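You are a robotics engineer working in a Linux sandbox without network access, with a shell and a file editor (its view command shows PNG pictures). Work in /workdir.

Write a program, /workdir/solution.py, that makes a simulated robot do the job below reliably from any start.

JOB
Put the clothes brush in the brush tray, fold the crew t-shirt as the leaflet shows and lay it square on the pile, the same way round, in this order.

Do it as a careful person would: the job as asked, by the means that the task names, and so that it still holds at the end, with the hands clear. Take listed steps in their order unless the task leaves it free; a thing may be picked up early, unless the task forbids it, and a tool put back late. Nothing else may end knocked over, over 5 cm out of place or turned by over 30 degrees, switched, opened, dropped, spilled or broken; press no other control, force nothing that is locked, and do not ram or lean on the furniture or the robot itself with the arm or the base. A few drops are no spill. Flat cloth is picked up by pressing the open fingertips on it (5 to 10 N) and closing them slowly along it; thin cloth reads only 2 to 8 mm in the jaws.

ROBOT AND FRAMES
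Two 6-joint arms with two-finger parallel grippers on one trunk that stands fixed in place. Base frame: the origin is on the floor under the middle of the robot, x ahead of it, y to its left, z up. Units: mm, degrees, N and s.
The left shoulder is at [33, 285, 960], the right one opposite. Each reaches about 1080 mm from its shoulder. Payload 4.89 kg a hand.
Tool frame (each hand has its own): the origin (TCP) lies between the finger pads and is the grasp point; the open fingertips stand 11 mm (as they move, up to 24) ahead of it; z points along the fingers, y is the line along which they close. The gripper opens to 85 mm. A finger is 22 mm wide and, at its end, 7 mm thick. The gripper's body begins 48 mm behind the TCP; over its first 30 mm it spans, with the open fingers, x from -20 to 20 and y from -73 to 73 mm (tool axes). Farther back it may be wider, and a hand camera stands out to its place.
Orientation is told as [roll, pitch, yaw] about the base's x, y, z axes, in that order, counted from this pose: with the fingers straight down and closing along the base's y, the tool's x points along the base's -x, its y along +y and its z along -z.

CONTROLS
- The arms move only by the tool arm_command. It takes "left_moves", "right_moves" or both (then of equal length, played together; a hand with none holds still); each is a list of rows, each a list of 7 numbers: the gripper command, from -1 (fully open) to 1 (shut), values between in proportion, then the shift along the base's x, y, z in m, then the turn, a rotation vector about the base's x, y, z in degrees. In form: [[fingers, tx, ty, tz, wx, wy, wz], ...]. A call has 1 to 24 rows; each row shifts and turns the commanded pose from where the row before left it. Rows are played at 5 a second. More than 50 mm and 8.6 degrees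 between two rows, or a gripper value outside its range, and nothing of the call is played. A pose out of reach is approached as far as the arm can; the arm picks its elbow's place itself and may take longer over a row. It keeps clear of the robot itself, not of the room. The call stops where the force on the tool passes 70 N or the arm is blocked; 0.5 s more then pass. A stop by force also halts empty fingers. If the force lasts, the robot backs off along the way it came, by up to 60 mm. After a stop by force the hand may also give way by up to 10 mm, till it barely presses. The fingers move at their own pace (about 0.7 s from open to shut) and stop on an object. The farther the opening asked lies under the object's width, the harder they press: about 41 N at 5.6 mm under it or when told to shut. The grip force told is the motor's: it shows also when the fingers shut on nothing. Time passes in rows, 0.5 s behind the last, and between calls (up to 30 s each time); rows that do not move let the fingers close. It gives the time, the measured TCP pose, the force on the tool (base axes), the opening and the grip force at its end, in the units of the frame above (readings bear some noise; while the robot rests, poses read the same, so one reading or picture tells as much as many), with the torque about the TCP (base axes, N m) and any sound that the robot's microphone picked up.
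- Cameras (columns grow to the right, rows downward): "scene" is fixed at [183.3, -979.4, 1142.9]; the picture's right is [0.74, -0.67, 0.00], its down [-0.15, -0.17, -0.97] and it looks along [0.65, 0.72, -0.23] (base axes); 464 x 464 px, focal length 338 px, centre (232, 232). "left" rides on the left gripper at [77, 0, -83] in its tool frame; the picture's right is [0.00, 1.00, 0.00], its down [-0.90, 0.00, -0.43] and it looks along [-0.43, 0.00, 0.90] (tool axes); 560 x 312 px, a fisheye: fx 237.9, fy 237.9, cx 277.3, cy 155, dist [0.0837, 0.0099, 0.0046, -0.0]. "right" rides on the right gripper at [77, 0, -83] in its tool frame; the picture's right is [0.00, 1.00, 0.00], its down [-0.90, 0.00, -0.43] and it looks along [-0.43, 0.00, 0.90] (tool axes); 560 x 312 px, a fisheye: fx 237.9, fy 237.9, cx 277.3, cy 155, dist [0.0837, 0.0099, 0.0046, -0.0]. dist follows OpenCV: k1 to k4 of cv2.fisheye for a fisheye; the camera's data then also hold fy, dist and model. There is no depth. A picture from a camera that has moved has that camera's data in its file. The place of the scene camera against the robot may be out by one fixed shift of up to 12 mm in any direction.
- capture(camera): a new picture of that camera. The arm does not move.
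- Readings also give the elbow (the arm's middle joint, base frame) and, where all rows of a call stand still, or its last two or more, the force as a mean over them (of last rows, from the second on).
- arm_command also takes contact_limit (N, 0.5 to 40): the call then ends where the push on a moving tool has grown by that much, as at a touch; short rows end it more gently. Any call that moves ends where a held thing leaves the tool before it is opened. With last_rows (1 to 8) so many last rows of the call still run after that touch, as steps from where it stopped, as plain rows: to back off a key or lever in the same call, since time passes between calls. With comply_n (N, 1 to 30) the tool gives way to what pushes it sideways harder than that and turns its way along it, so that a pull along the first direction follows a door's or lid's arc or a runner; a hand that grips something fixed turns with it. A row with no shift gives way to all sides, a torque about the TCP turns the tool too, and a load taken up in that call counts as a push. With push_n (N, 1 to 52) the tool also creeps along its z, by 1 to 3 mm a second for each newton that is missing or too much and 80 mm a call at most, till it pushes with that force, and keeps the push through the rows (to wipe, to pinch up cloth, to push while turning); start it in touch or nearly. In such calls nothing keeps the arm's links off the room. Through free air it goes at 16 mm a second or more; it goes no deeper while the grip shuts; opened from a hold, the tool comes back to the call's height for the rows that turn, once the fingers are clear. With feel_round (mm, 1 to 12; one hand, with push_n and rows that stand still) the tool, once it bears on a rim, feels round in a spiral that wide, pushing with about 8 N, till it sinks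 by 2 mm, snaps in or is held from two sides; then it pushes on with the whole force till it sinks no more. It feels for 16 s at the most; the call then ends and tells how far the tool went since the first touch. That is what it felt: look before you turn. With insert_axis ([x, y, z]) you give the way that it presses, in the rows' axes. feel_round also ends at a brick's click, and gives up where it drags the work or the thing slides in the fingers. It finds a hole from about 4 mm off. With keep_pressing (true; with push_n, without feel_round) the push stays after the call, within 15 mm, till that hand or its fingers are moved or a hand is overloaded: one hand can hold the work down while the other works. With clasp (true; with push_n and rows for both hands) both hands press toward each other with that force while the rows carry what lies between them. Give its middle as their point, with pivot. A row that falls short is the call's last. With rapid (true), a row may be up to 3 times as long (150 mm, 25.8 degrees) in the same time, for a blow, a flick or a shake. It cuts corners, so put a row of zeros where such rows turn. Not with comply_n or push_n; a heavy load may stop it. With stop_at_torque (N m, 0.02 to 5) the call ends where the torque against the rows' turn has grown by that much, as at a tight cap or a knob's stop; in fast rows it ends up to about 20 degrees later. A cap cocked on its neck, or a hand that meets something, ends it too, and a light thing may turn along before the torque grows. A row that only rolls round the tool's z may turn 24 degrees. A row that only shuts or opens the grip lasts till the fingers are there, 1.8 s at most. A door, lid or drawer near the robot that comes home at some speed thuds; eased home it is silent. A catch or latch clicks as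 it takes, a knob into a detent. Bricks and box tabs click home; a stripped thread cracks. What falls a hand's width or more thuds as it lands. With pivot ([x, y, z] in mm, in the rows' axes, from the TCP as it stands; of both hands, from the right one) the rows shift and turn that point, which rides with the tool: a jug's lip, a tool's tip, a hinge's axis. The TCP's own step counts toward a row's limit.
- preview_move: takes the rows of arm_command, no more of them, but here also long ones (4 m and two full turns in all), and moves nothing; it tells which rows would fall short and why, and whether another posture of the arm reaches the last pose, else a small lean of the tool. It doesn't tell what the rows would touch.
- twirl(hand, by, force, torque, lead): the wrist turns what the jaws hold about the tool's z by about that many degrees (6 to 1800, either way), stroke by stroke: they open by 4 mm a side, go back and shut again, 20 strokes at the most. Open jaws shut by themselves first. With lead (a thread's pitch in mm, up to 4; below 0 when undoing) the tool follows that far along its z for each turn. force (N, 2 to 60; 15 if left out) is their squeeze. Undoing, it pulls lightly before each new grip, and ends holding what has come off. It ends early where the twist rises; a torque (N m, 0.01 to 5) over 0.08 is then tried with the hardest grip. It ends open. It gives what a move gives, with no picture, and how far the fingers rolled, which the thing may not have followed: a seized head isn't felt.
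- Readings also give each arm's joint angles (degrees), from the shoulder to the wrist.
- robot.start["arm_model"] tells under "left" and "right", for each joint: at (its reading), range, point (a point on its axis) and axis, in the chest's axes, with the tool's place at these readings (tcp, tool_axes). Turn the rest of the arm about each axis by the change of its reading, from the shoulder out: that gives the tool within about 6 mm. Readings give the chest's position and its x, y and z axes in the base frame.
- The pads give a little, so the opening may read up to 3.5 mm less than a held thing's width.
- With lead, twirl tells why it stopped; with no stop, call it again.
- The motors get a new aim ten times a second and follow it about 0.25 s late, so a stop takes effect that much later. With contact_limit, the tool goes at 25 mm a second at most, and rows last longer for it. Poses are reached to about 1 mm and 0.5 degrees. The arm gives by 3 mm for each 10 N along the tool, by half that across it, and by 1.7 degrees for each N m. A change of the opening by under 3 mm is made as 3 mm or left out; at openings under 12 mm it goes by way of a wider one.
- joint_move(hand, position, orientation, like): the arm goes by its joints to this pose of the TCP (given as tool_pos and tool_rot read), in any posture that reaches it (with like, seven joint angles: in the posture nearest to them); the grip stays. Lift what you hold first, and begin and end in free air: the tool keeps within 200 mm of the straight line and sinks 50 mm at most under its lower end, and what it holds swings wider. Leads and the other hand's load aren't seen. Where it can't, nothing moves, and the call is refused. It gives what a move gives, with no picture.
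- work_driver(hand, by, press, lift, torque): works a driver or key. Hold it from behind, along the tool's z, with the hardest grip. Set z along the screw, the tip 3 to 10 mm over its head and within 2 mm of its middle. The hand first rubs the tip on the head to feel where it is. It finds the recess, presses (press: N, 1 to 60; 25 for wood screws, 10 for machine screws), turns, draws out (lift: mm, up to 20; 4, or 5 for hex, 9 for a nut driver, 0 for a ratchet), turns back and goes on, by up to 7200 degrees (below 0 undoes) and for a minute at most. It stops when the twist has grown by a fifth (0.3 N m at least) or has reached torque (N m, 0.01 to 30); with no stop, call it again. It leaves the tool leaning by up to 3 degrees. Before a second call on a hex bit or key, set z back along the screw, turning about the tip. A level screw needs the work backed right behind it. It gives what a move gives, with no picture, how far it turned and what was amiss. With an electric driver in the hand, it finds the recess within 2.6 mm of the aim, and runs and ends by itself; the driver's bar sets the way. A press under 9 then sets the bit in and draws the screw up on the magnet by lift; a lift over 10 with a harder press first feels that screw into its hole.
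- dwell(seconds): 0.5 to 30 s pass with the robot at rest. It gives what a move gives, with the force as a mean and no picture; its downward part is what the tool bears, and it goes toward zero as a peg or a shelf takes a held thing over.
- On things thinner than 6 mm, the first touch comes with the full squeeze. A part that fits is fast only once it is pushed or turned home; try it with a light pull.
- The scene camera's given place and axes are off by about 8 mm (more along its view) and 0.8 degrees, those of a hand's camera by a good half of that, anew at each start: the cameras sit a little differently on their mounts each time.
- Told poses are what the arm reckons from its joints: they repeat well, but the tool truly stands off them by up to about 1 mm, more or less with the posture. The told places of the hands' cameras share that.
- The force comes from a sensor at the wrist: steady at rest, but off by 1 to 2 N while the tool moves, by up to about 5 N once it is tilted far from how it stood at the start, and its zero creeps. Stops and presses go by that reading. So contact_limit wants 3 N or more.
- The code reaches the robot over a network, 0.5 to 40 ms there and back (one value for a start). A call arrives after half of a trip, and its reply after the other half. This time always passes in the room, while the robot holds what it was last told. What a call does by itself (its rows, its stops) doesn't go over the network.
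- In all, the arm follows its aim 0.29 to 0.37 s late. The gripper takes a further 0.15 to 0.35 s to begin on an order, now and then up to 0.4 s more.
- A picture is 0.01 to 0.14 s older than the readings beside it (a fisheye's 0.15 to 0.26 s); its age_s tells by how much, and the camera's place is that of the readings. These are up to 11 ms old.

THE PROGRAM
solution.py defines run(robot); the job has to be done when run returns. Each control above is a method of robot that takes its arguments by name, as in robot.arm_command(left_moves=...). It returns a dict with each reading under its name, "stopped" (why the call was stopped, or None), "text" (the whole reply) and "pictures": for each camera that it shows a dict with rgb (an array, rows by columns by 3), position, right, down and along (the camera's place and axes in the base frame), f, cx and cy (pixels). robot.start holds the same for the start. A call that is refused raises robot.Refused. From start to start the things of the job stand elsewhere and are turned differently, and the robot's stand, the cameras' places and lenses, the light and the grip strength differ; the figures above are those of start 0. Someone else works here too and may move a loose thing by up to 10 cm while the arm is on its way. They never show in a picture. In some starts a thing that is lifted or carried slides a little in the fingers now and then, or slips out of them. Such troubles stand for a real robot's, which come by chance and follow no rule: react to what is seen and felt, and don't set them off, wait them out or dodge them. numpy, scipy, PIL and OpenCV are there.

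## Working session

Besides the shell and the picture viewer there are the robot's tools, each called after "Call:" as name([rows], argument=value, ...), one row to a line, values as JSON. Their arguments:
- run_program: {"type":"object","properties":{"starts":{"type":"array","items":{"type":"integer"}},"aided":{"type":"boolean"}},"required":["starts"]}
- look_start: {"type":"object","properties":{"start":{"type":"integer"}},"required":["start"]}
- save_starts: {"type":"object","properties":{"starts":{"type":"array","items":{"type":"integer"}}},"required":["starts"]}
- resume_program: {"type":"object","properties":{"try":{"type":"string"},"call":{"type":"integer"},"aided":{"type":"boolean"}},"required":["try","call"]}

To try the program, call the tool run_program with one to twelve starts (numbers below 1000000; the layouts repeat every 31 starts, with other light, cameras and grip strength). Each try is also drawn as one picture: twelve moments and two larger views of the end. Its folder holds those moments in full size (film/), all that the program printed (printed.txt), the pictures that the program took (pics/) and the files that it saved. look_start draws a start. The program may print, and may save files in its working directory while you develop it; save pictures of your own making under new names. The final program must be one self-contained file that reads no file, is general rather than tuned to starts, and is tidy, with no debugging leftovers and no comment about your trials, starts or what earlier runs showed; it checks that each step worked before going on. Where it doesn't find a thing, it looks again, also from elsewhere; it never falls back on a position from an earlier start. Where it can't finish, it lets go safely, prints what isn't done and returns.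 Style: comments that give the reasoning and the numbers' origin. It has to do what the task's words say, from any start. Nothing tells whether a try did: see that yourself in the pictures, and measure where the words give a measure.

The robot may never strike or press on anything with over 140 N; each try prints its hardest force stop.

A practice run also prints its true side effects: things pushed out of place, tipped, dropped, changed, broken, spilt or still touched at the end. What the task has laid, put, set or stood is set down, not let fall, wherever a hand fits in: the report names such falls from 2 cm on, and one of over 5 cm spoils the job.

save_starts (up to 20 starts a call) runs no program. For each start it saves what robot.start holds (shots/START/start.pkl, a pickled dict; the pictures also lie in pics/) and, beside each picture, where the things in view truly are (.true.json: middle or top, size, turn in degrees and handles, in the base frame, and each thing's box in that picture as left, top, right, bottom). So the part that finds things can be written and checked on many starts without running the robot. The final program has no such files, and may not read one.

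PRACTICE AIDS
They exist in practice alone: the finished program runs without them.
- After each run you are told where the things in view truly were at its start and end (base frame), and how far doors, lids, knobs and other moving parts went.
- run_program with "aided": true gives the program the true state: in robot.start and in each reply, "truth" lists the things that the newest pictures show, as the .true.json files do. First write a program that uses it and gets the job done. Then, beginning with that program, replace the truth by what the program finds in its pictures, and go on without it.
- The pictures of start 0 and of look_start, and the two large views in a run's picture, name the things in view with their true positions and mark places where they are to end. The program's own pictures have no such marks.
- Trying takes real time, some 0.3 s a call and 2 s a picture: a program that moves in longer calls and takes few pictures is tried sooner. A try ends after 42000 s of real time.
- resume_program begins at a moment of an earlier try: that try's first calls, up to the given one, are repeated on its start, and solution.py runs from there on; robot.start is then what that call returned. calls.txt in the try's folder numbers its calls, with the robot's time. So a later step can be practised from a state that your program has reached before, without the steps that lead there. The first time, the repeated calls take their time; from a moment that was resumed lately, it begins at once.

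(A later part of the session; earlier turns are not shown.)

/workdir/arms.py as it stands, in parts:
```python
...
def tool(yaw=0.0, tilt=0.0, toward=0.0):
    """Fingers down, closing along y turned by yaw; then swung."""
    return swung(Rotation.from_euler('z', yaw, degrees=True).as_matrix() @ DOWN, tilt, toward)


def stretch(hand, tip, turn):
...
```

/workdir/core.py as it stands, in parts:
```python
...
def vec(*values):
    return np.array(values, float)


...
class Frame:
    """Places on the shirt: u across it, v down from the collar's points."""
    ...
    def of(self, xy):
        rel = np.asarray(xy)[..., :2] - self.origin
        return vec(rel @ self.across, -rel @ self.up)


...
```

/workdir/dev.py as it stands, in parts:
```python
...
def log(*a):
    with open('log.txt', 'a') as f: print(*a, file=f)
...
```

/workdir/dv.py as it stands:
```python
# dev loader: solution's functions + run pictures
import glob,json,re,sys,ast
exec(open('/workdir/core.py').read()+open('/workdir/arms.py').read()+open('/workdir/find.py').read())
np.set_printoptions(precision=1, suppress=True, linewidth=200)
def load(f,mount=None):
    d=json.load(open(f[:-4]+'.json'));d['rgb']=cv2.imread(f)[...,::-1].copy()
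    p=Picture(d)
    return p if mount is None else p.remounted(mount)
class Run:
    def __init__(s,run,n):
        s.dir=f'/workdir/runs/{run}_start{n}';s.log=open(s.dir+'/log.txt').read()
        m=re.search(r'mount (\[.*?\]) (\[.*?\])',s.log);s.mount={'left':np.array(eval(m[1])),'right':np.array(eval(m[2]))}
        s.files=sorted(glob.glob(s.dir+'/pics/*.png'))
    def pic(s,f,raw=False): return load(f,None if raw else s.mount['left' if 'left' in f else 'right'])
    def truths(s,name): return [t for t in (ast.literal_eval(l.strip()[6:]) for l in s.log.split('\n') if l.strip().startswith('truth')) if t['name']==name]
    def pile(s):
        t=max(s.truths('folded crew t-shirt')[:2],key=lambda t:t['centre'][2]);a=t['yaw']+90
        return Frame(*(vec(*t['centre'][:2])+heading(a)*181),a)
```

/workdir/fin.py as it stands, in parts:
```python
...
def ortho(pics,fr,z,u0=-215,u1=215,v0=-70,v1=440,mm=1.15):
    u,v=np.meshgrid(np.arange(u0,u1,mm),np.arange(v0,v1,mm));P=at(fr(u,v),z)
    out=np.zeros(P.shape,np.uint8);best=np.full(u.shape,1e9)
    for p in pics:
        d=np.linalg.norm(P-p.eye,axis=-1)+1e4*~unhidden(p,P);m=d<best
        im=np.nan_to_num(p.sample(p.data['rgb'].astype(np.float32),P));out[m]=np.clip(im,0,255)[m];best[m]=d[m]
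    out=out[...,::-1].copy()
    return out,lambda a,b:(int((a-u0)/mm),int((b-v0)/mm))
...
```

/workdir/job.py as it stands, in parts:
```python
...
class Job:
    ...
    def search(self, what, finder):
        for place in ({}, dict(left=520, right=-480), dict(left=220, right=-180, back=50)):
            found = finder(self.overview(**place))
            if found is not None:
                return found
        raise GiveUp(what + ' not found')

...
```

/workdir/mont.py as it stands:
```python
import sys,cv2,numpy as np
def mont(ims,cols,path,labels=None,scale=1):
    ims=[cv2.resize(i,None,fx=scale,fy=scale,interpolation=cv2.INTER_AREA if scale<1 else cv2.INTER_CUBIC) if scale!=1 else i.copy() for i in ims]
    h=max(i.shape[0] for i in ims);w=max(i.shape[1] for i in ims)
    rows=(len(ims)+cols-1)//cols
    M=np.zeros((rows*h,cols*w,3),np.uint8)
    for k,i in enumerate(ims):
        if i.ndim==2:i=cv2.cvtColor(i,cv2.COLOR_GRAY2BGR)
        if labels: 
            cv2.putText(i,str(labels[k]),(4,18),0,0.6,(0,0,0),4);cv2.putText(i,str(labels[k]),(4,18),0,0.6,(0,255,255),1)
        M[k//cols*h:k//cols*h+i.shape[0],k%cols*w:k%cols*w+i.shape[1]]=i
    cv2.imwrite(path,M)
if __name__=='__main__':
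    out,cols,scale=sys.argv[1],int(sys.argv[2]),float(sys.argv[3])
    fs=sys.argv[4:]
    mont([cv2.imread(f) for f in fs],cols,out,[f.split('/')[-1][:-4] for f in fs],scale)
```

View /workdir/v/a.png

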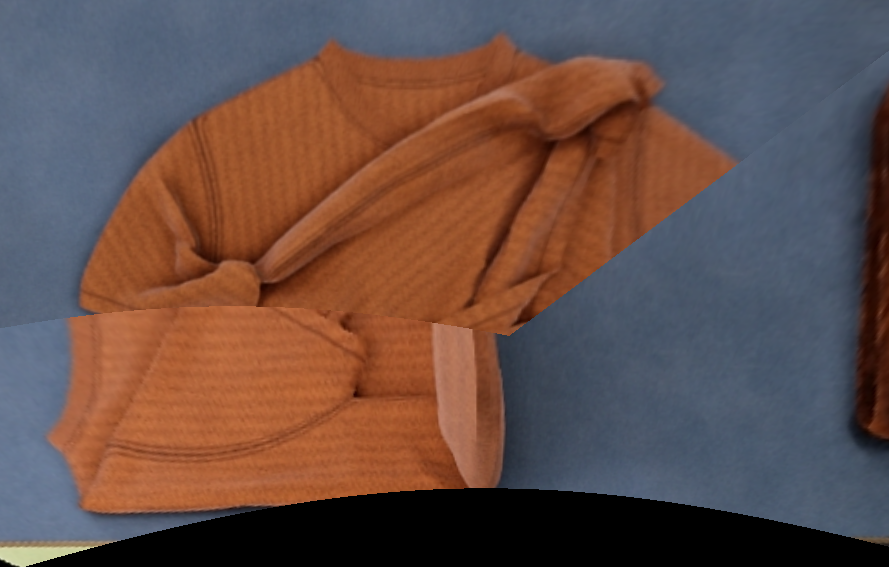

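View /workdir/v/b.png

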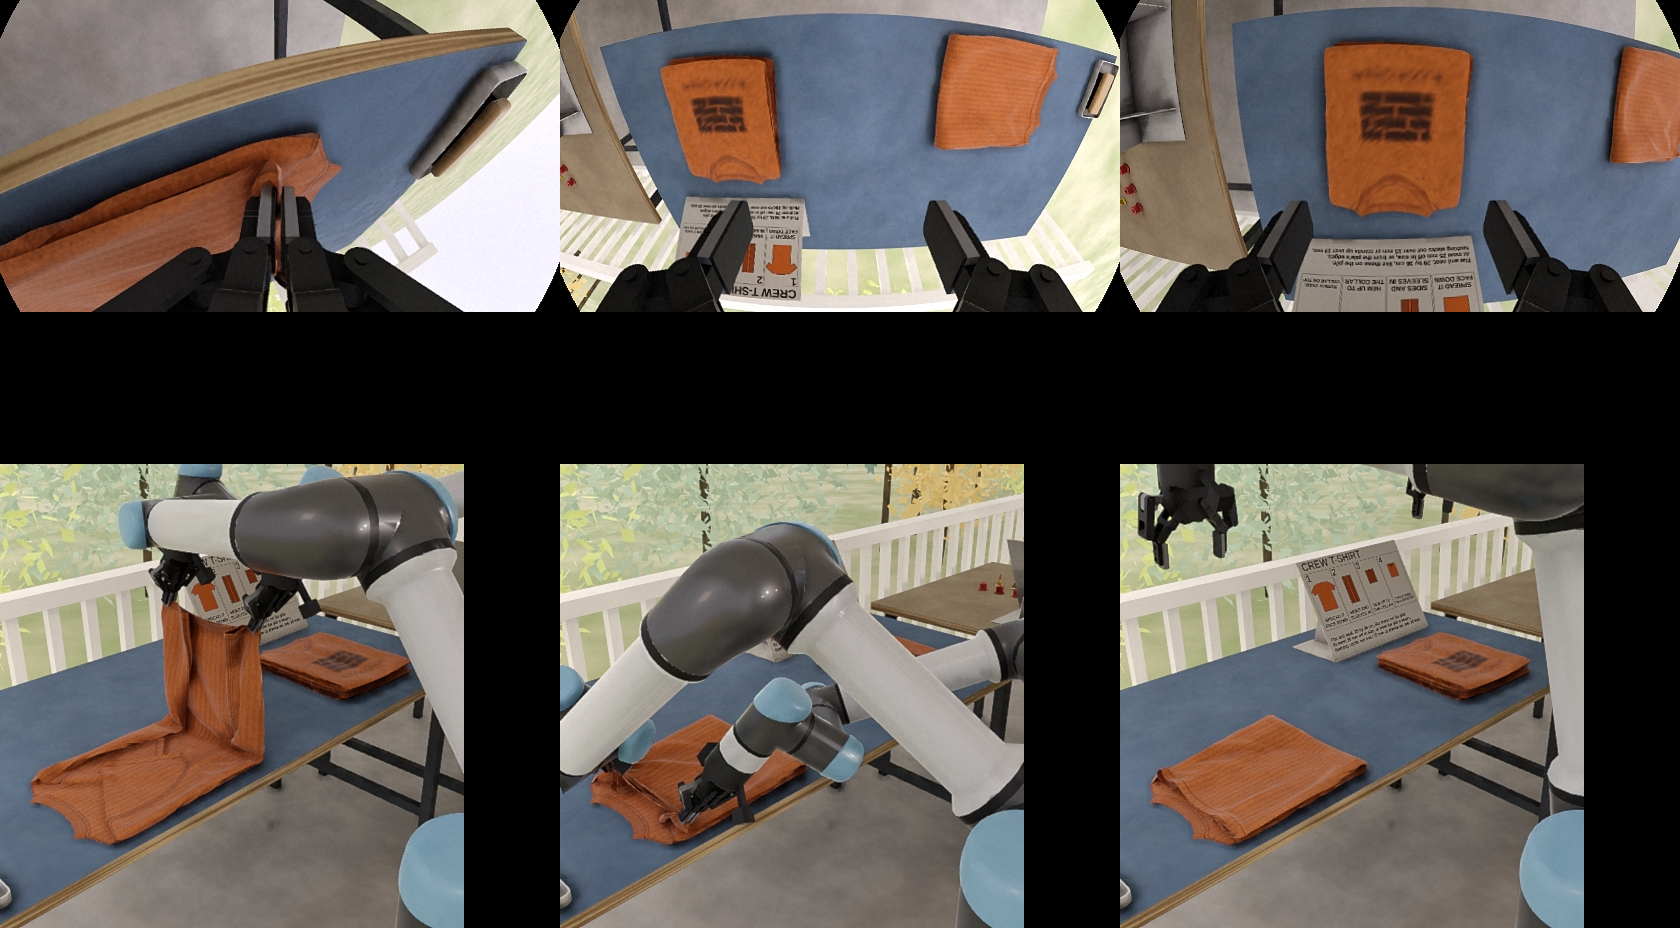

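```bash
cd /workdir; python - <<'EOF'
from fin import *
R=Run('021',468)
k=[i for i,f in enumerate(R.files) if f.endswith('081_left.png')][0]
fr=Frame(1051,159,0)
im,px=ortho([R.pic(f) for f in R.files[k:k+2]],fr,755,-340,380,-20,430,1.0)
nx=R.files[k+2:k+22];print([f[-13:-4] for f in nx])
sc=[cv2.resize(cv2.imread(f)[90:420,0:440],None,fx=1.36,fy=1.36) for f in nx if 'scene' in f][:4]
e=[cv2.resize(cv2.imread(f'runs/008_start25/pics/{n}_scene.png')[90:420,0:440],None,fx=1.36,fy=1.36) for n in ('032','039')]
mont([im]+sc+e+[cv2.imread('runs/008_start25/pics/037_left.png'),cv2.imread('runs/008_start25/pics/038_right.png')],3,'v/a.png',['heap','','','','','008-25','008-25','',''])
EOF
```

```text
['/088_left', '089_right', '/093_left', '094_right', '095_scene', '103_right', '104_scene', '109_right', '110_scene', '/112_left', '113_scene', '/116_left', '117_right', '118_scene', '/121_left', '122_right', '/125_left', '126_right', '/130_left', '131_right']
```

View /workdir/v/a.png

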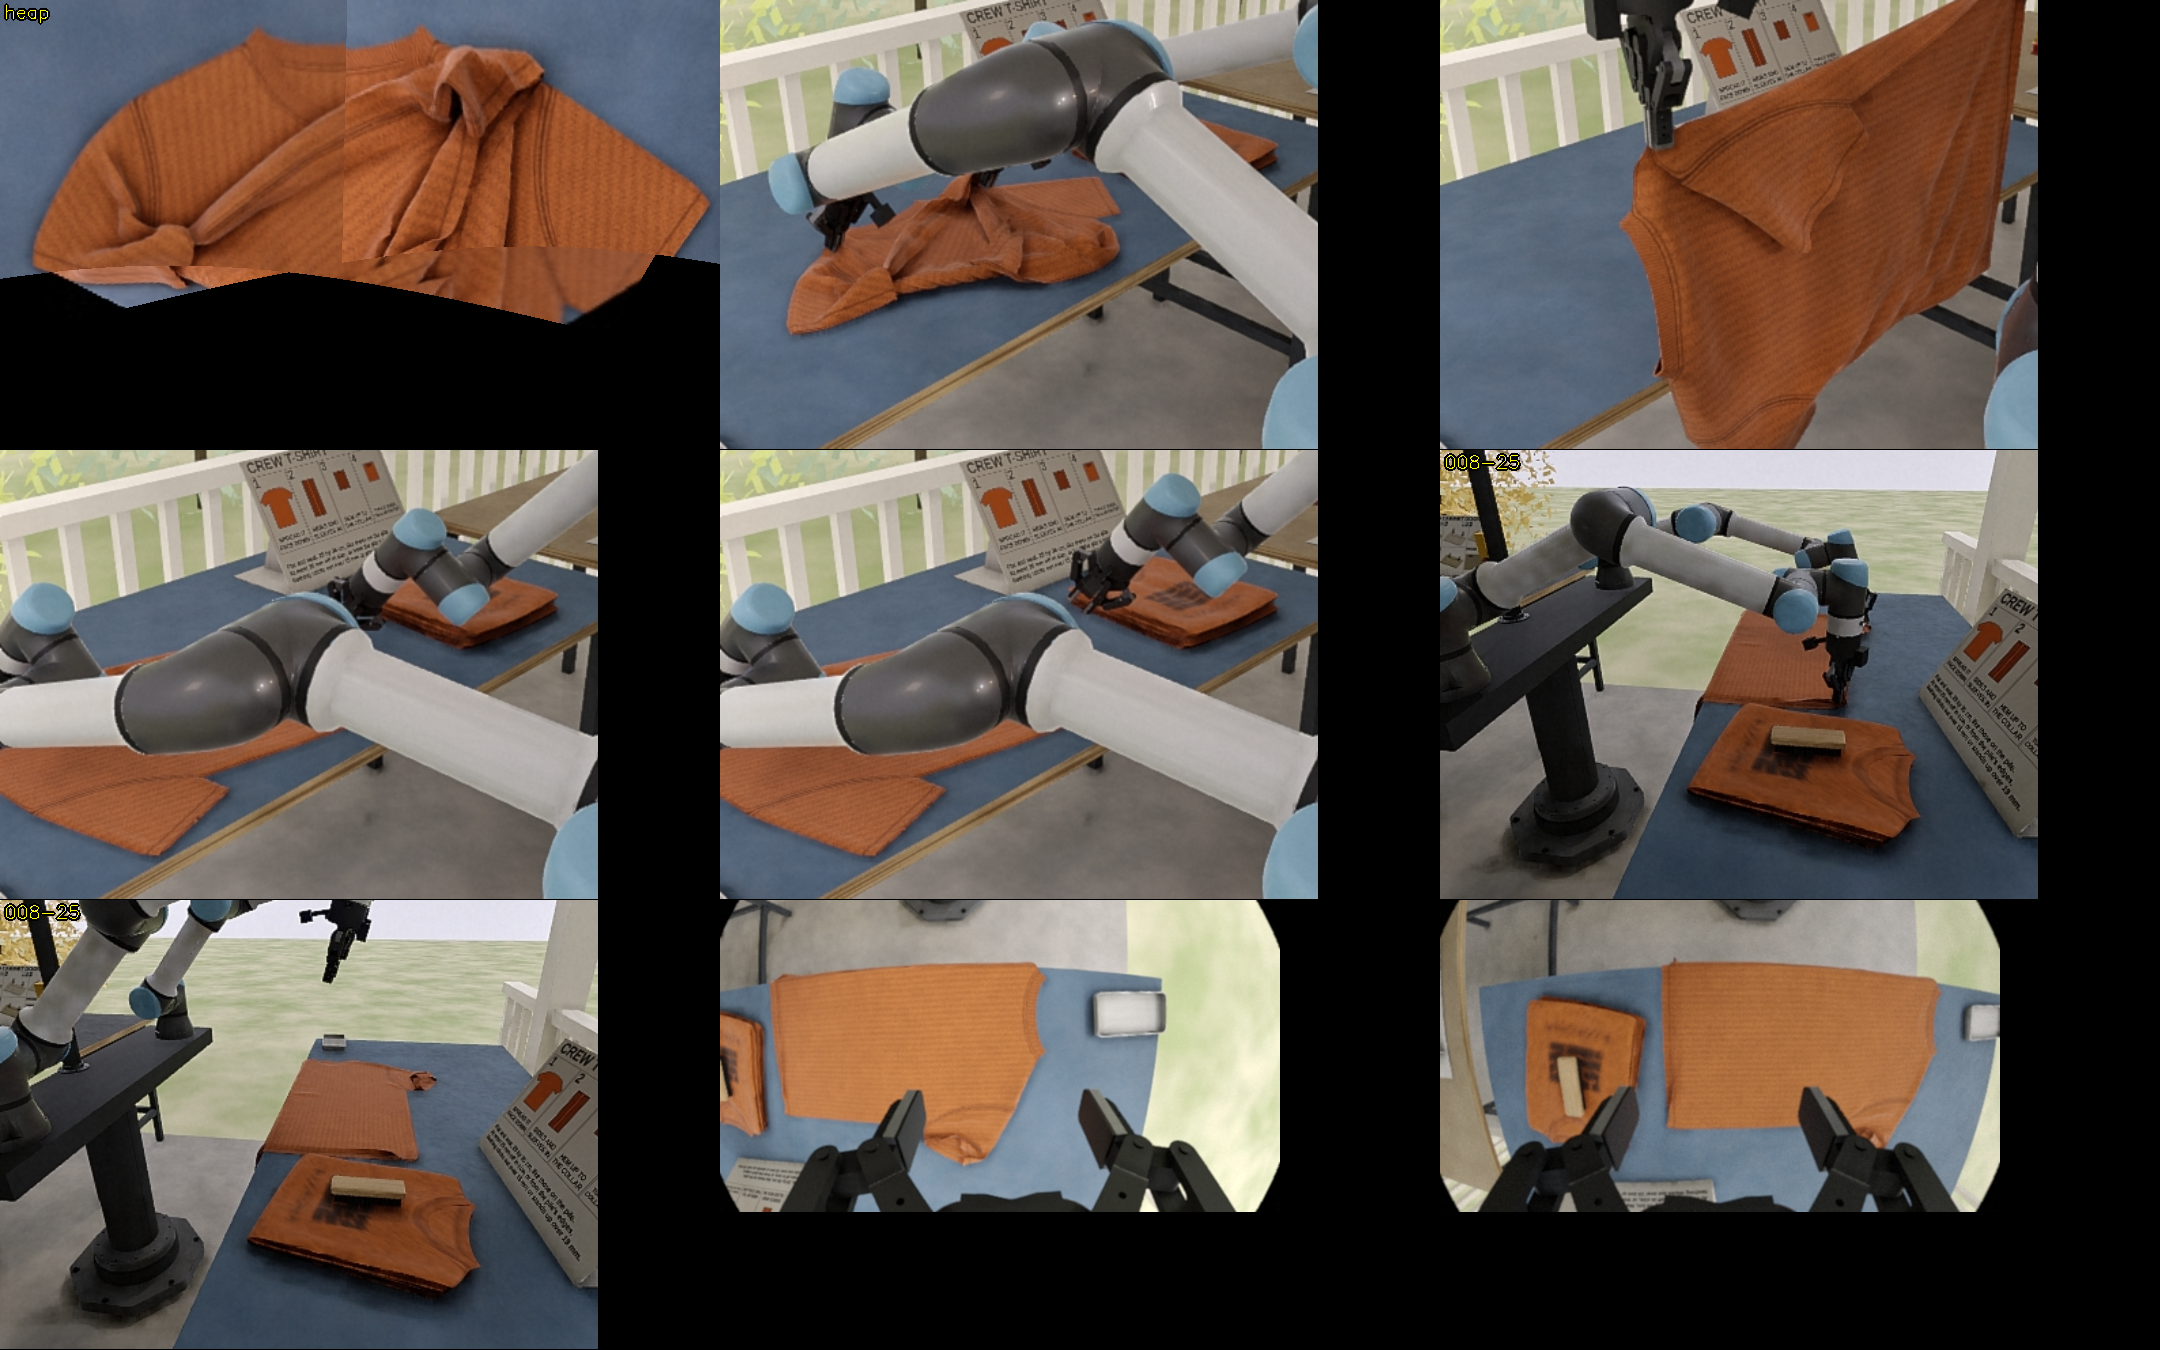

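```bash
cd /workdir; grep -h '!off\|!refused' runs/021_*/log.txt | grep -v 'changed by as much' | cut -c1-330; echo; cut -c1-230 runs/021_start633/log.txt | tail -12; echo; grep -v truth runs/021_start802/log.txt | cut -c1-200 | tail -32; python - <<'EOF'
from fin import *
R=Run('021',633);a=[cv2.imread(f) for f in R.files if 'scene' not in f][-12:]
R=Run('021',802);b=[cv2.imread(f) for f in R.files if 'left' in f][-7:]
mont([a[3],a[4],a[5],a[6],a[7]]+b,4,'v/a.png',None,0.9)
EOF
```

```text
   !off [ 81.  40.  41.  49.  75. 106. 139. 172. 206. 240.] None t: 224.1 left_tool_pos: [831.3, 268.9, 1138.9] left_tool_rot: [-57.2, 0.1, -12.6] left_ft_force: [1.3, 0.4, -2.1] left_moment: [-0.11, 0.17, -0.2] left_finger_gap: 5.2 left_gripper_force: 26.6 left_joint angles: [-12.8, 56.0, 0.0, 14.9, 37.3, 40.6, -41.2] left
   !off [ 24.  39.  70. 103. 138. 172. 207. 241. 276.] None t: 225.0 left_tool_pos: [830.0, 268.5, 1139.3] left_tool_rot: [-57.4, 0.2, -12.6] left_ft_force: [2.0, 0.8, -2.1] left_moment: [-0.14, 0.23, -0.26] left_finger_gap: 5.2 left_gripper_force: 27.0 left_joint angles: [-12.8, 55.6, 0.0, 15.8, 37.5, 40.5, -41.2] lef
   !off [ 21.  38.  70. 103. 138. 172. 207. 241. 276.] None t: 225.9 left_tool_pos: [830.0, 268.4, 1139.2] left_tool_rot: [-56.9, -0.4, -12.5] left_ft_force: [0.5, 0.8, -2.9] left_moment: [-0.25, 0.15, -0.1] left_finger_gap: 5.2 left_gripper_force: 26.4 left_joint angles: [-12.7, 54.5, 0.0, 17.9, 39.4, 40.6, -41.0] lef
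   !off [59. 30.  1.] stopped in row 3 (left hand): the held thing left the tool; the commanded pose is now the measured one t: 50.1 left_tool_pos: [706.2, -213.2, 863.0] left_tool_rot: [-1.2, -1.9, -0.1] left_ft_force: [-0.3, -0.7, 0.2] left_moment: [0.11, -0.07, 0.01] left_finger_gap: 16.3 left_gripper_force: 1.9 left_joint an
   !off [175. 130.  85.  41.  36.  78. 120. 162. 204. 201. 205. 215.] None t: 216.8 left_tool_pos: [832.2, 220.5, 990.5] left_tool_rot: [-4.9, 9.8, -2.7] left_ft_force: [0.1, 0.2, -0.8] left_moment: [0.05, 0.03, -0.01] left_finger_gap: 3.2 left_gripper_force: 30.7 left_joint angles: [3.3, 51.7, 0.0, 35.2, 77.1, 85.0, 0.6] left_e
   !off [184. 143. 103.  62.  22.  19.  36.  64.] stopped in row 6 (right hand): the held thing left the tool; the commanded pose is now the measured one t: 26.6 left_tool_pos: [560.3, 560.0, 1103.4] left_tool_rot: [-0.2, -0.2, -0.1] left_ft_force: [0.3, 0.4, -0.4] left_moment: [-0.06, 0.05, 0.01] left_finger_gap: 85.3 left_grip
   !off [ 41.  44.  51.  76. 107. 140. 175. 209. 244.] None t: 221.4 left_tool_pos: [821.0, 269.9, 1142.2] left_tool_rot: [-57.0, -0.9, -13.3] left_ft_force: [-2.1, 1.3, -0.4] left_moment: [0.03, -0.18, 0.26] left_finger_gap: 4.8 left_gripper_force: 34.1 left_joint angles: [-12.9, 52.3, 0.0, 21.6, 40.2, 40.9, -42.4] le
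   !off [ 34.  44.  72. 105. 139. 174. 209. 244. 280.] None t: 222.3 left_tool_pos: [820.7, 269.1, 1142.7] left_tool_rot: [-57.0, -0.9, -13.4] left_ft_force: [-2.0, 1.6, 0.0] left_moment: [0.02, -0.18, 0.28] left_finger_gap: 4.8 left_gripper_force: 34.1 left_joint angles: [-12.9, 52.4, 0.0, 21.2, 39.9, 40.9, -42.5] lef
   !off [ 34.  44.  72. 105. 139. 174. 209. 244. 279.] None t: 223.2 left_tool_pos: [820.8, 269.1, 1142.7] left_tool_rot: [-56.9, -0.9, -13.4] left_ft_force: [-2.0, 1.6, 0.1] left_moment: [0.03, -0.18, 0.28] left_finger_gap: 4.8 left_gripper_force: 34.0 left_joint angles: [-12.9, 52.4, 0.0, 21.2, 39.9, 40.9, -42.5] lef
   !off [42.  2.] stopped in row 2 (right hand): the held thing left the tool; the commanded pose is now the measured one t: 261.6 left_tool_pos: [646.8, 12.2, 888.1] left_tool_rot: [-12.4, 8.1, 95.9] left_ft_force: [-0.8, -0.2, -0.4] left_moment: [0.05, -0.14, 0.03] left_finger_gap: 70.0 left_gripper_force: 0.1 left_joint angle
   !off [11.  2.] stopped in row 2 (left hand): the held thing left the tool; the commanded pose is now the measured one t: 132.6 left_tool_pos: [652.2, 469.4, 777.2] left_tool_rot: [-0.1, -0.3, -100.3] left_ft_force: [-0.1, -0.7, 0.1] left_moment: [0.1, -0.01, 0.01] left_finger_gap: 0.0 left_gripper_force: 16.6 left_joint angle

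{'hang': (65, 10), 'pat': False}
mount [0.49, 0.3, -0.27, -4.4, 1.06, -3.13] [0.18, 0.29, -0.08, 5.38, 2.62, 1.81] table 650.0 796.0
brush [ 905.2 -348.9  812. ] 14.03624439239502
   truth {'name': 'clothes brush', 'centre': [910.0, -349.0, 796.0], 'size': [42.0, 130.0, 33.0], 'yaw': -76.0, 'tilt': 0, 'foot_top_z': [779.0, 812.0]}
brush grip t=23.1 real=78 l:[ 560.4  560.  1080.3] F[0.2, 0.2, -0.3] gap 85.3/0.1 r:[ 907.  -349.6  788. ] F[0.2, 0.5, 0.2] gap 42.1/33.0 
   !off [184. 143. 103.  62.  22.  19.  36.  64.] stopped in row 6 (right hand): the held thing left the tool; the commanded pose is now the measured one t: 26.6 left_tool_pos: [560.3, 560.0, 1103.4] left_tool_rot: [-0.2, -0.2, -0
brush down t=26.6 real=101 l:[ 560.4  559.9 1080.4] F[0.3, 0.4, -0.4] gap 85.3/0.1 r:[ 768.5 -172.7  840.6] F[0.2, 0.2, -0.4] gap 14.0/1.4 stopped in row 6 (right hand): the held thing left the tool; the commanded pose is now the 
Not done: brush not found

necks [(array([1100.5,  209.5]), np.float64(1.3))]
  press t=95.0 real=303 l:[1030.3  356.9  746.3] F[0.0, -0.7, 3.4] gap 40.4/0.3 r:[990.9  65.7 771.2] F[-1.9, 0.4, 0.5] gap 40.4/0.0 
  press t=95.9 real=333 l:[1030.4  356.8  746.1] F[-0.9, -0.8, 6.5] gap 40.8/0.4 r:[990.8  65.7 771.6] F[-1.7, 0.3, 0.2] gap 40.4/0.0 
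  shut t=97.6 real=424 l:[1030.5  357.3  747.9] F[-0.4, 0.6, 6.1] gap 4.0/8.7 r:[990.5  65.6 773.4] F[-1.4, 0.5, 0.7] gap 2.3/22.0 
  pinched t=98.7 real=491 l:[1030.   357.1  758.2] F[-0.3, -1.4, -0.7] gap 3.6/7.4 r:[990.3  65.6 786.3] F[-1.5, 0.3, 0.1] gap 2.3/22.8 
up t=102.4 real=675 l:[ 649.2  398.9 1126.1] F[0.7, -0.7, -1.2] gap 3.6/8.1 r:[ 650.  -125.7 1188.7] F[-0.3, -0.1, -0.5] gap 2.3/22.6 
hang span 585.0 tension 0.3 t=104.2 real=733 l:[ 498.7  439.5 1125.9] F[0.6, -0.5, -1.2] gap 3.6/7.1 r:[ 500.2 -145.5 1188.1] F[-0.1, 0.2, -0.5] gap 2.3/22.6 
hang span 595.0 tension 0.8 t=105.1 real=758 l:[ 498.8  449.  1125.6] F[0.2, -1.1, -0.6] gap 3.6/8.3 r:[ 500.  -145.1 1188.2] F[-0.1, 0.5, -0.8] gap 2.3/23.5 
hang span 605.0 tension 1.1 t=106.0 real=782 l:[ 498.9  459.2 1125.9] F[0.1, -1.2, -0.9] gap 3.6/7.5 r:[ 500.  -145.  1188.3] F[0.1, 0.9, -0.6] gap 2.3/23.3 
hang span 615.0 tension 1.8 t=106.8 real=804 l:[ 499.1  469.  1126.6] F[0.3, -2.3, -0.8] gap 3.6/7.8 r:[ 500.  -144.7 1188.4] F[0.0, 1.3, -0.5] gap 2.3/22.5 
hang span 625.0 tension 2.8 t=107.7 real=826 l:[ 499.3  478.8 1126. ] F[0.1, -3.4, -0.7] gap 3.6/7.8 r:[ 500.  -144.6 1188.4] F[0.0, 2.1, -1.1] gap 2.9/23.6 
edge t=111.0 real=922 l:[688.5 478.3 779.6] F[-0.4, -3.1, -0.8] gap 3.6/7.5 r:[ 751.6 -144.8  781.4] F[-1.3, 2.8, 0.8] gap 2.9/22.5 
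far t=114.2 real=1057 l:[1117.   481.3  760.2] F[-2.5, -4.4, 0.8] gap 3.6/7.7 r:[1084.5 -144.8  757. ] F[-2.1, 1.8, 0.7] gap 2.3/22.8 
  before letting go t=116.3 real=1164 l:[1117.1  481.3  760. ] F[-2.3, -4.4, 0.8] gap 3.6/7.6 r:[ 939.9 -122.   761. ] F[-0.4, 2.5, 0.7] gap 2.9/22.7 
  before letting go t=118.6 real=1276 l:[1117.3  481.6  759.8] F[-1.3, -2.0, 0.6] gap 3.6/7.6 r:[ 871.4 -119.6  830.2] F[-1.6, -0.4, -0.3] gap 23.7/0.0 
  guess [ 984.2  564.6   81.2  140.   140.  -248.   677.     0.     0. ]
  FIT   [1000.8  559.2   79.8  148.8  144.2 -237.7  685.5    1.6   -3. ] seen 0.84 good 0.81
  measured t=123.7 real=1359 l:[ 690.   506.1 1192.8] F[-0.4, -0.9, -0.6] gap 85.2/0.0 r:[ 690.6  -27.7 1193.5] F[-0.2, -0.1, -0.4] gap 85.2/0.0 
== fold_near_side
  rim [615.4 476.4] deep 57.60316221837547
  rim [648.2 -55.4] deep 30
  near -137.93811770359156 -142.49852024978202
  press t=129.0 real=1394 l:[653.4 469.8 741.8] F[0.1, -0.6, 7.1] gap 40.4/0.9 r:[658.5 -56.5 741.8] F[-1.1, 0.1, 3.2] gap 40.0/0.7 
  press t=129.9 real=1433 l:[653.3 469.8 741.8] F[0.0, -0.7, 7.0] gap 40.4/1.2 r:[658.8 -56.6 741.4] F[-0.8, -0.4, 6.1] gap 40.4/0.1 
  shut t=131.4 real=1515 l:[653.  470.  743.9] F[0.2, -0.5, 6.5] gap 0.0/15.7 r:[660.1 -56.4 743.8] F[1.3, -0.4, 7.4] gap 2.3/23.1 
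   !off [11.  2.] stopped in row 2 (left hand): the held thing left the tool; the commanded pose is now the measured one t: 132.6 left_tool_pos: [652.2, 469.4, 777.2] left_tool_rot: [-0.1, -0.3, -100.
  pinched t=132.6 real=1574 l:[652.1 469.3 754.2] F[-0.1, -0.7, 0.1] gap 0.0/16.6 r:[658.5 -56.6 754.5] F[-0.3, -0.4, -0.6] gap 2.3/22.5 stopped in row 2 (left hand): the held thing left the tool; the
  press t=135.2 real=1676 l:[652.6 470.1 742.4] F[-1.0, 0.4, 3.2] gap 40.0/0.4 r:[658.4 -56.6 754.4] F[0.2, 0.1, 0.3] gap 2.3/23.1 
  press t=136.0 real=1711 l:[653.4 470.  741.9] F[-0.2, -0.4, 5.6] gap 40.4/0.6 r:[658.4 -56.6 754.4] F[0.3, -0.1, 0.4] gap 2.3/22.7 
  shut t=137.6 real=1777 l:[653.2 469.9 744. ] F[-0.2, -2.0, 6.9] gap 0.8/22.0 r:[658.3 -56.7 754.5] F[0.3, 0.0, 0.3] gap 2.3/22.8 
  pinched t=138.6 real=1822 l:[652.  469.8 755.1] F[0.7, -1.0, -0.7] gap 0.4/22.0 r:[658.5 -56.6 754.3] F[0.1, 0.0, 0.1] gap 2.3/23.2 
Not done: the cloth would not come up
```

View /workdir/v/a.png

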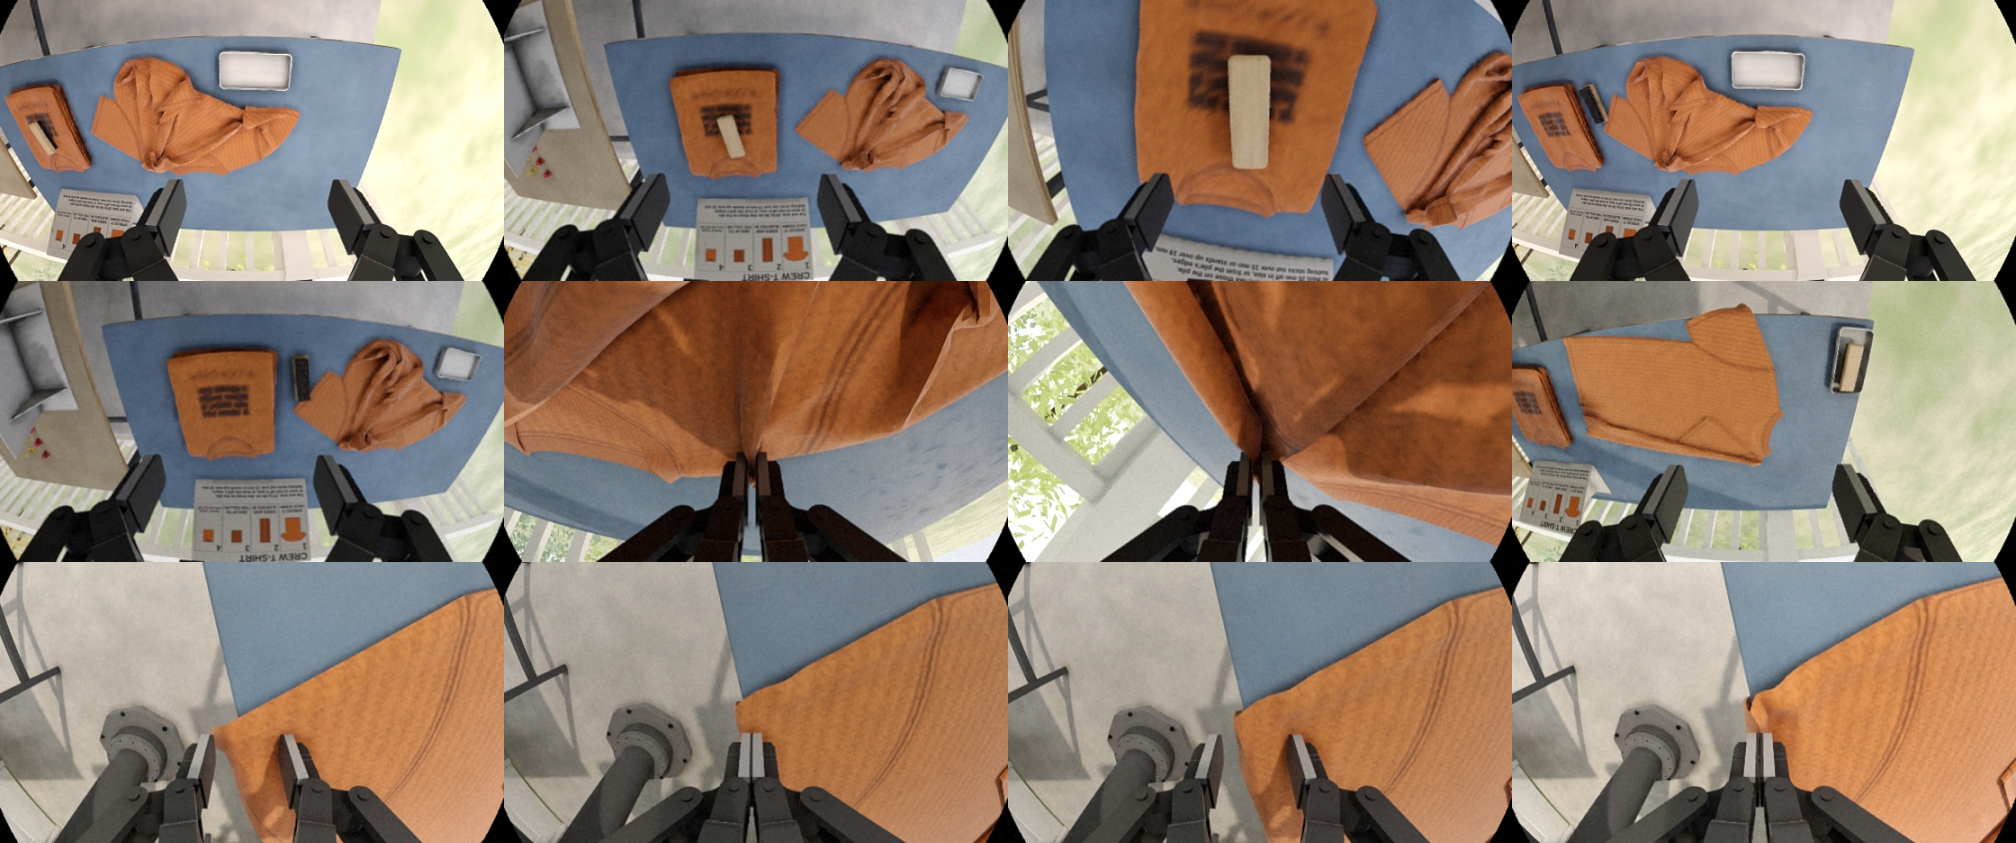

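```bash
cd /workdir; python - <<'EOF'
from dv import *
import os
for d in sorted(glob.glob('runs/019_*')+glob.glob('runs/021_*')):
    L=open(d+'/log.txt').read()
    m=re.search(r'^far t=.*?l:\[(.*?)\].*?r:\[(.*?)\]',L,re.M)
    if not m: continue
    l,r=[vec(*map(float,x.split())) for x in m.groups()]
    p=vec(*map(float,re.search(r'FIT\s+\[(.*?)\]',L)[1].split()));fr=Frame(*p[:3])
    sp=re.findall(r'hang span (\S+) tension (\S+)',L)[-1]
    n=re.search(r'necks (.*)',L)[1]
    print(d[5:],'S',fr.of(l),'H',fr.of(r),sp,p[2:],re.findall(r'pinched.*?gap (\S+)/.*?gap (\S+)/',L)[0])
print(open('runs/008_start25/printed.txt').read()[-2600:])
EOF
python - <<'EOF'
from dv import *
for z in (760,860,940,1000):
    print(z,[(lean,max(x for x in range(900,1300,2) if stretch('left',vec(x,400,z),tool(78,lean,3))<=803)) for lean in (30,36,46,56,66,76)])
EOF
```

```text
019_start133 S [126.   58.9] H [183.8 684.2] ('625.0', '2.5') [  78.3  143.6  137.5 -238.8  686.4    8.9    2.5] ('3.6', '2.4')
019_start156 S [124.9  57.1] H [187.2 680.1] ('625.0', '2.2') [  78.   143.2  137.2 -239.   687.7    9.3    5.4] ('3.7', '2.5')
019_start188 S [129.6  55.7] H [192.8 678.3] ('625.0', '2.2') [  78.1  149.7  140.3 -240.   687.4    8.2    5.1] ('3.5', '2.9')
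019_start223 S [115.1  44. ] H [202.8 676.4] ('625.0', '1.9') [  79.1  127.3  140.7 -238.1  684.5    6.4   -1.6] ('4.0', '1.9')
019_start271 S [120.3  54. ] H [207.1 678.8] ('625.0', '1.9') [  78.   141.2  153.1 -245.   689.3    0.8   -1.5] ('3.7', '2.2')
019_start289 S [130.4  58.9] H [187.7 682.6] ('625.0', '2.3') [  82.3  141.3  140.4 -240.4  686.7    1.6   -3. ] ('2.8', '2.8')
019_start360 S [124.4  52. ] H [185.  685.6] ('625.0', '1.8') [  78.3  137.7  137.7 -240.3  687.9   11.1    1.8] ('4.0', '2.5')
019_start386 S [131.   53.7] H [194.7 669.2] ('615.0', '2.4') [  77.6  149.3  141.2 -240.3  688.2   10.2    3.6] ('3.2', '2.9')
019_start459 S [128.5  52.6] H [187.4 680.1] ('625.0', '2.3') [  77.9  145.7  137.6 -241.6  688.8    9.9    4. ] ('3.7', '2.2')
019_start93 S [128.1  56. ] H [186.8 682. ] ('625.0', '2.3') [  78.4  144.1  138.4 -239.9  687.4    8.4    1.3] ('4.0', '2.8')
021_start468 S [122.2  61.4] H [187.8 686.1] ('625.0', '2.6') [  77.7  145.8  135.7 -243.1  690.9    9.8    6.5] ('4.3', '2.8')
021_start500 S [129.   62.4] H [186.2 685.2] ('625.0', '3.0') [  78.4  147.   138.8 -239.1  689.7    9.2    4.1] ('3.0', '3.0')
021_start532 S [128.3  56.9] H [188.6 681.2] ('625.0', '2.0') [  78.1  146.9  142.1 -238.9  690.7    9.5    2.7] ('3.9', '2.8')
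021_start566 S [122.1  53.3] H [191.  684.7] ('625.0', '1.5') [  77.7  137.9  137.8 -238.   690.4    9.7    5.3] ('3.5', '2.7')
021_start600 S [129.7  49.8] H [187.4 683.6] ('625.0', '1.6') [  79.   146.3  138.2 -240.8  687.1   11.2    1.5] ('3.1', '2.5')
021_start666 S [130.3  62. ] H [191.5 668.3] ('605.0', '2.0') [  77.8  154.6  138.9 -239.6  688.6    9.3    1.1] ('3.5', '2.7')
021_start700 S [121.   48.1] H [190.5 673.9] ('625.0', '2.7') [  77.3  139.1  139.  -238.3  688.7   11.1    2.5] ('4.0', '2.8')
021_start733 S [124.7  54.6] H [196.5 678.9] ('625.0', '2.1') [  77.   147.4  144.3 -236.6  690.9   11.2    7.7] ('3.1', '2.4')
021_start765 S [127.9  61.4] H [196.1 673.8] ('615.0', '1.9') [  77.4  147.3  141.8 -238.7  688.3   10.1    3.5] ('3.7', '2.3')
021_start802 S [128.2  56.1] H [207.  678.1] ('625.0', '2.8') [  79.8  148.8  144.2 -237.7  685.5    1.6   -3. ] ('3.6', '2.3')
021_start835 S [126.1  53.3] H [187.9 677.8] ('625.0', '2.3') [  78.1  144.8  138.1 -238.3  685.3    9.3   -2.7] ('3.7', '2.8')
variant 4
R t=16.6 real=182 00:06:38 l:[831.9, 411.9, 832.5] F[0.5, -1.1, -0.9] gap 40.0/0.1 r:[934.6, -85.2, 788.6] F[0.2, 0.4, 0.2] gap 2.4/43.1 
down t=19.9 real=374 00:09:50 l:[831.8, 352.0, 764.8] F[-0.2, 0.6, 3.8] gap 40.0/0.3 r:[875.1, -124.7, 859.6] F[0.3, 0.1, -0.5] gap 2.4/43.3 
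shut t=21.3 real=445 00:11:01 l:[832.4, 351.5, 766.3] F[1.6, -1.6, 6.3] gap 3.3/43.0 r:[875.1, -124.9, 859.7] F[0.6, 0.0, -0.5] gap 2.4/42.7 
   truth [[867.0, -123.0, 843.0], [772.0, 81.0, 766.0], [892.0, -299.0, 741.0], [832.0, 352.0, 741.0]] [1032.0, 59.0, 742.0] 0.5 871.0
lift t=23.8 real=609 00:13:45 l:[772.2, 391.2, 929.7] F[0.6, -1.7, -0.5] gap 3.3/42.9 r:[854.5, -145.1, 978.6] F[0.1, 1.1, -0.8] gap 2.4/43.1 
   truth [[847.0, -143.0, 962.0], [737.0, 93.0, 783.0], [950.0, -233.0, 741.0], [772.0, 392.0, 904.0]] [978.0, 151.0, 742.0] 0.46 987.0
up t=26.7 real=724 00:15:40 l:[599.2, 170.0, 1259.9] F[0.4, -0.5, -0.8] gap 3.3/42.7 r:[601.0, -269.9, 1149.6] F[0.0, 0.2, -0.2] gap 2.4/43.0 
   truth [[588.0, -266.0, 1138.0], [598.0, -246.0, 730.0], [897.0, 93.0, 744.0], [598.0, 170.0, 1235.0]] [623.0, 245.0, 891.0] 0.29 1248.0
hang t=28.6 real=789 00:16:45 l:[451.0, 230.0, 1258.2] F[1.4, -1.7, -1.6] gap 3.3/42.5 r:[450.4, -290.1, 1150.5] F[-0.1, 0.8, -0.8] gap 2.4/42.5 
   truth [[438.0, -283.0, 1139.0], [429.0, -293.0, 673.0], [649.0, 185.0, 742.0], [449.0, 229.0, 1234.0]] [414.0, 304.0, 889.0] 0.2 1247.0
edge t=32.9 real=931 00:19:07 l:[749.2, 230.4, 807.0] F[-1.8, -1.8, -0.7] gap 3.3/42.8 r:[639.1, -290.0, 805.6] F[-0.9, 1.2, -0.4] gap 2.4/42.9 
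   truth [[627.0, -283.0, 793.0], [602.0, -317.0, 359.0], [574.0, 178.0, 221.0], [748.0, 229.0, 782.0]] [594.0, 332.0, 565.0] 0.21 807.0
far t=35.3 real=1031 00:20:46 l:[1019.5, 229.7, 773.7] F[-0.7, -2.7, 0.0] gap 2.9/43.0 r:[910.1, -289.9, 774.5] F[-1.0, 0.9, -0.4] gap 2.4/42.9 
   truth [[897.0, -283.0, 763.0], [579.0, -311.0, 628.0], [577.0, 195.0, 499.0], [1028.0, 227.0, 750.0]] [701.0, 343.0, 742.0] 0.72 777.0
open t=36.8 real=1083 00:21:39 l:[1019.6, 229.8, 776.8] F[0.9, -0.9, -1.6] gap 44.9/0.1 r:[911.2, -289.8, 778.2] F[0.0, 0.1, -0.6] gap 45.1/0.0 
let go t=38.2 real=1121 00:22:17 l:[1009.3, 239.8, 866.8] F[0.2, -1.7, -0.2] gap 44.9/0.0 r:[900.8, -300.2, 868.6] F[-0.2, 0.1, -0.5] gap 45.1/0.0 
look t=41.2 real=1134 00:22:30 l:[740.4, 259.9, 1129.4] F[0.7, -0.6, 0.3] gap 85.1/0.1 r:[740.1, -199.9, 1129.8] F[-0.4, 0.1, -0.2] gap 85.1/0.0 
   truth [[950.0, -320.0, 750.0], [583.0, -313.0, 626.0], [579.0, 200.0, 495.0], [1029.0, 211.0, 759.0]] [700.0, 343.0, 742.0] 0.73 766.0

760 [(30, 1090), (36, 1106), (46, 1126), (56, 1136), (66, 1134), (76, 1120)]
860 [(30, 1086), (36, 1106), (46, 1132), (56, 1146), (66, 1150), (76, 1142)]
940 [(30, 1074), (36, 1096), (46, 1126), (56, 1146), (66, 1154), (76, 1152)]
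1000 [(30, 1060), (36, 1084), (46, 1118), (56, 1140), (66, 1152), (76, 1154)]
```

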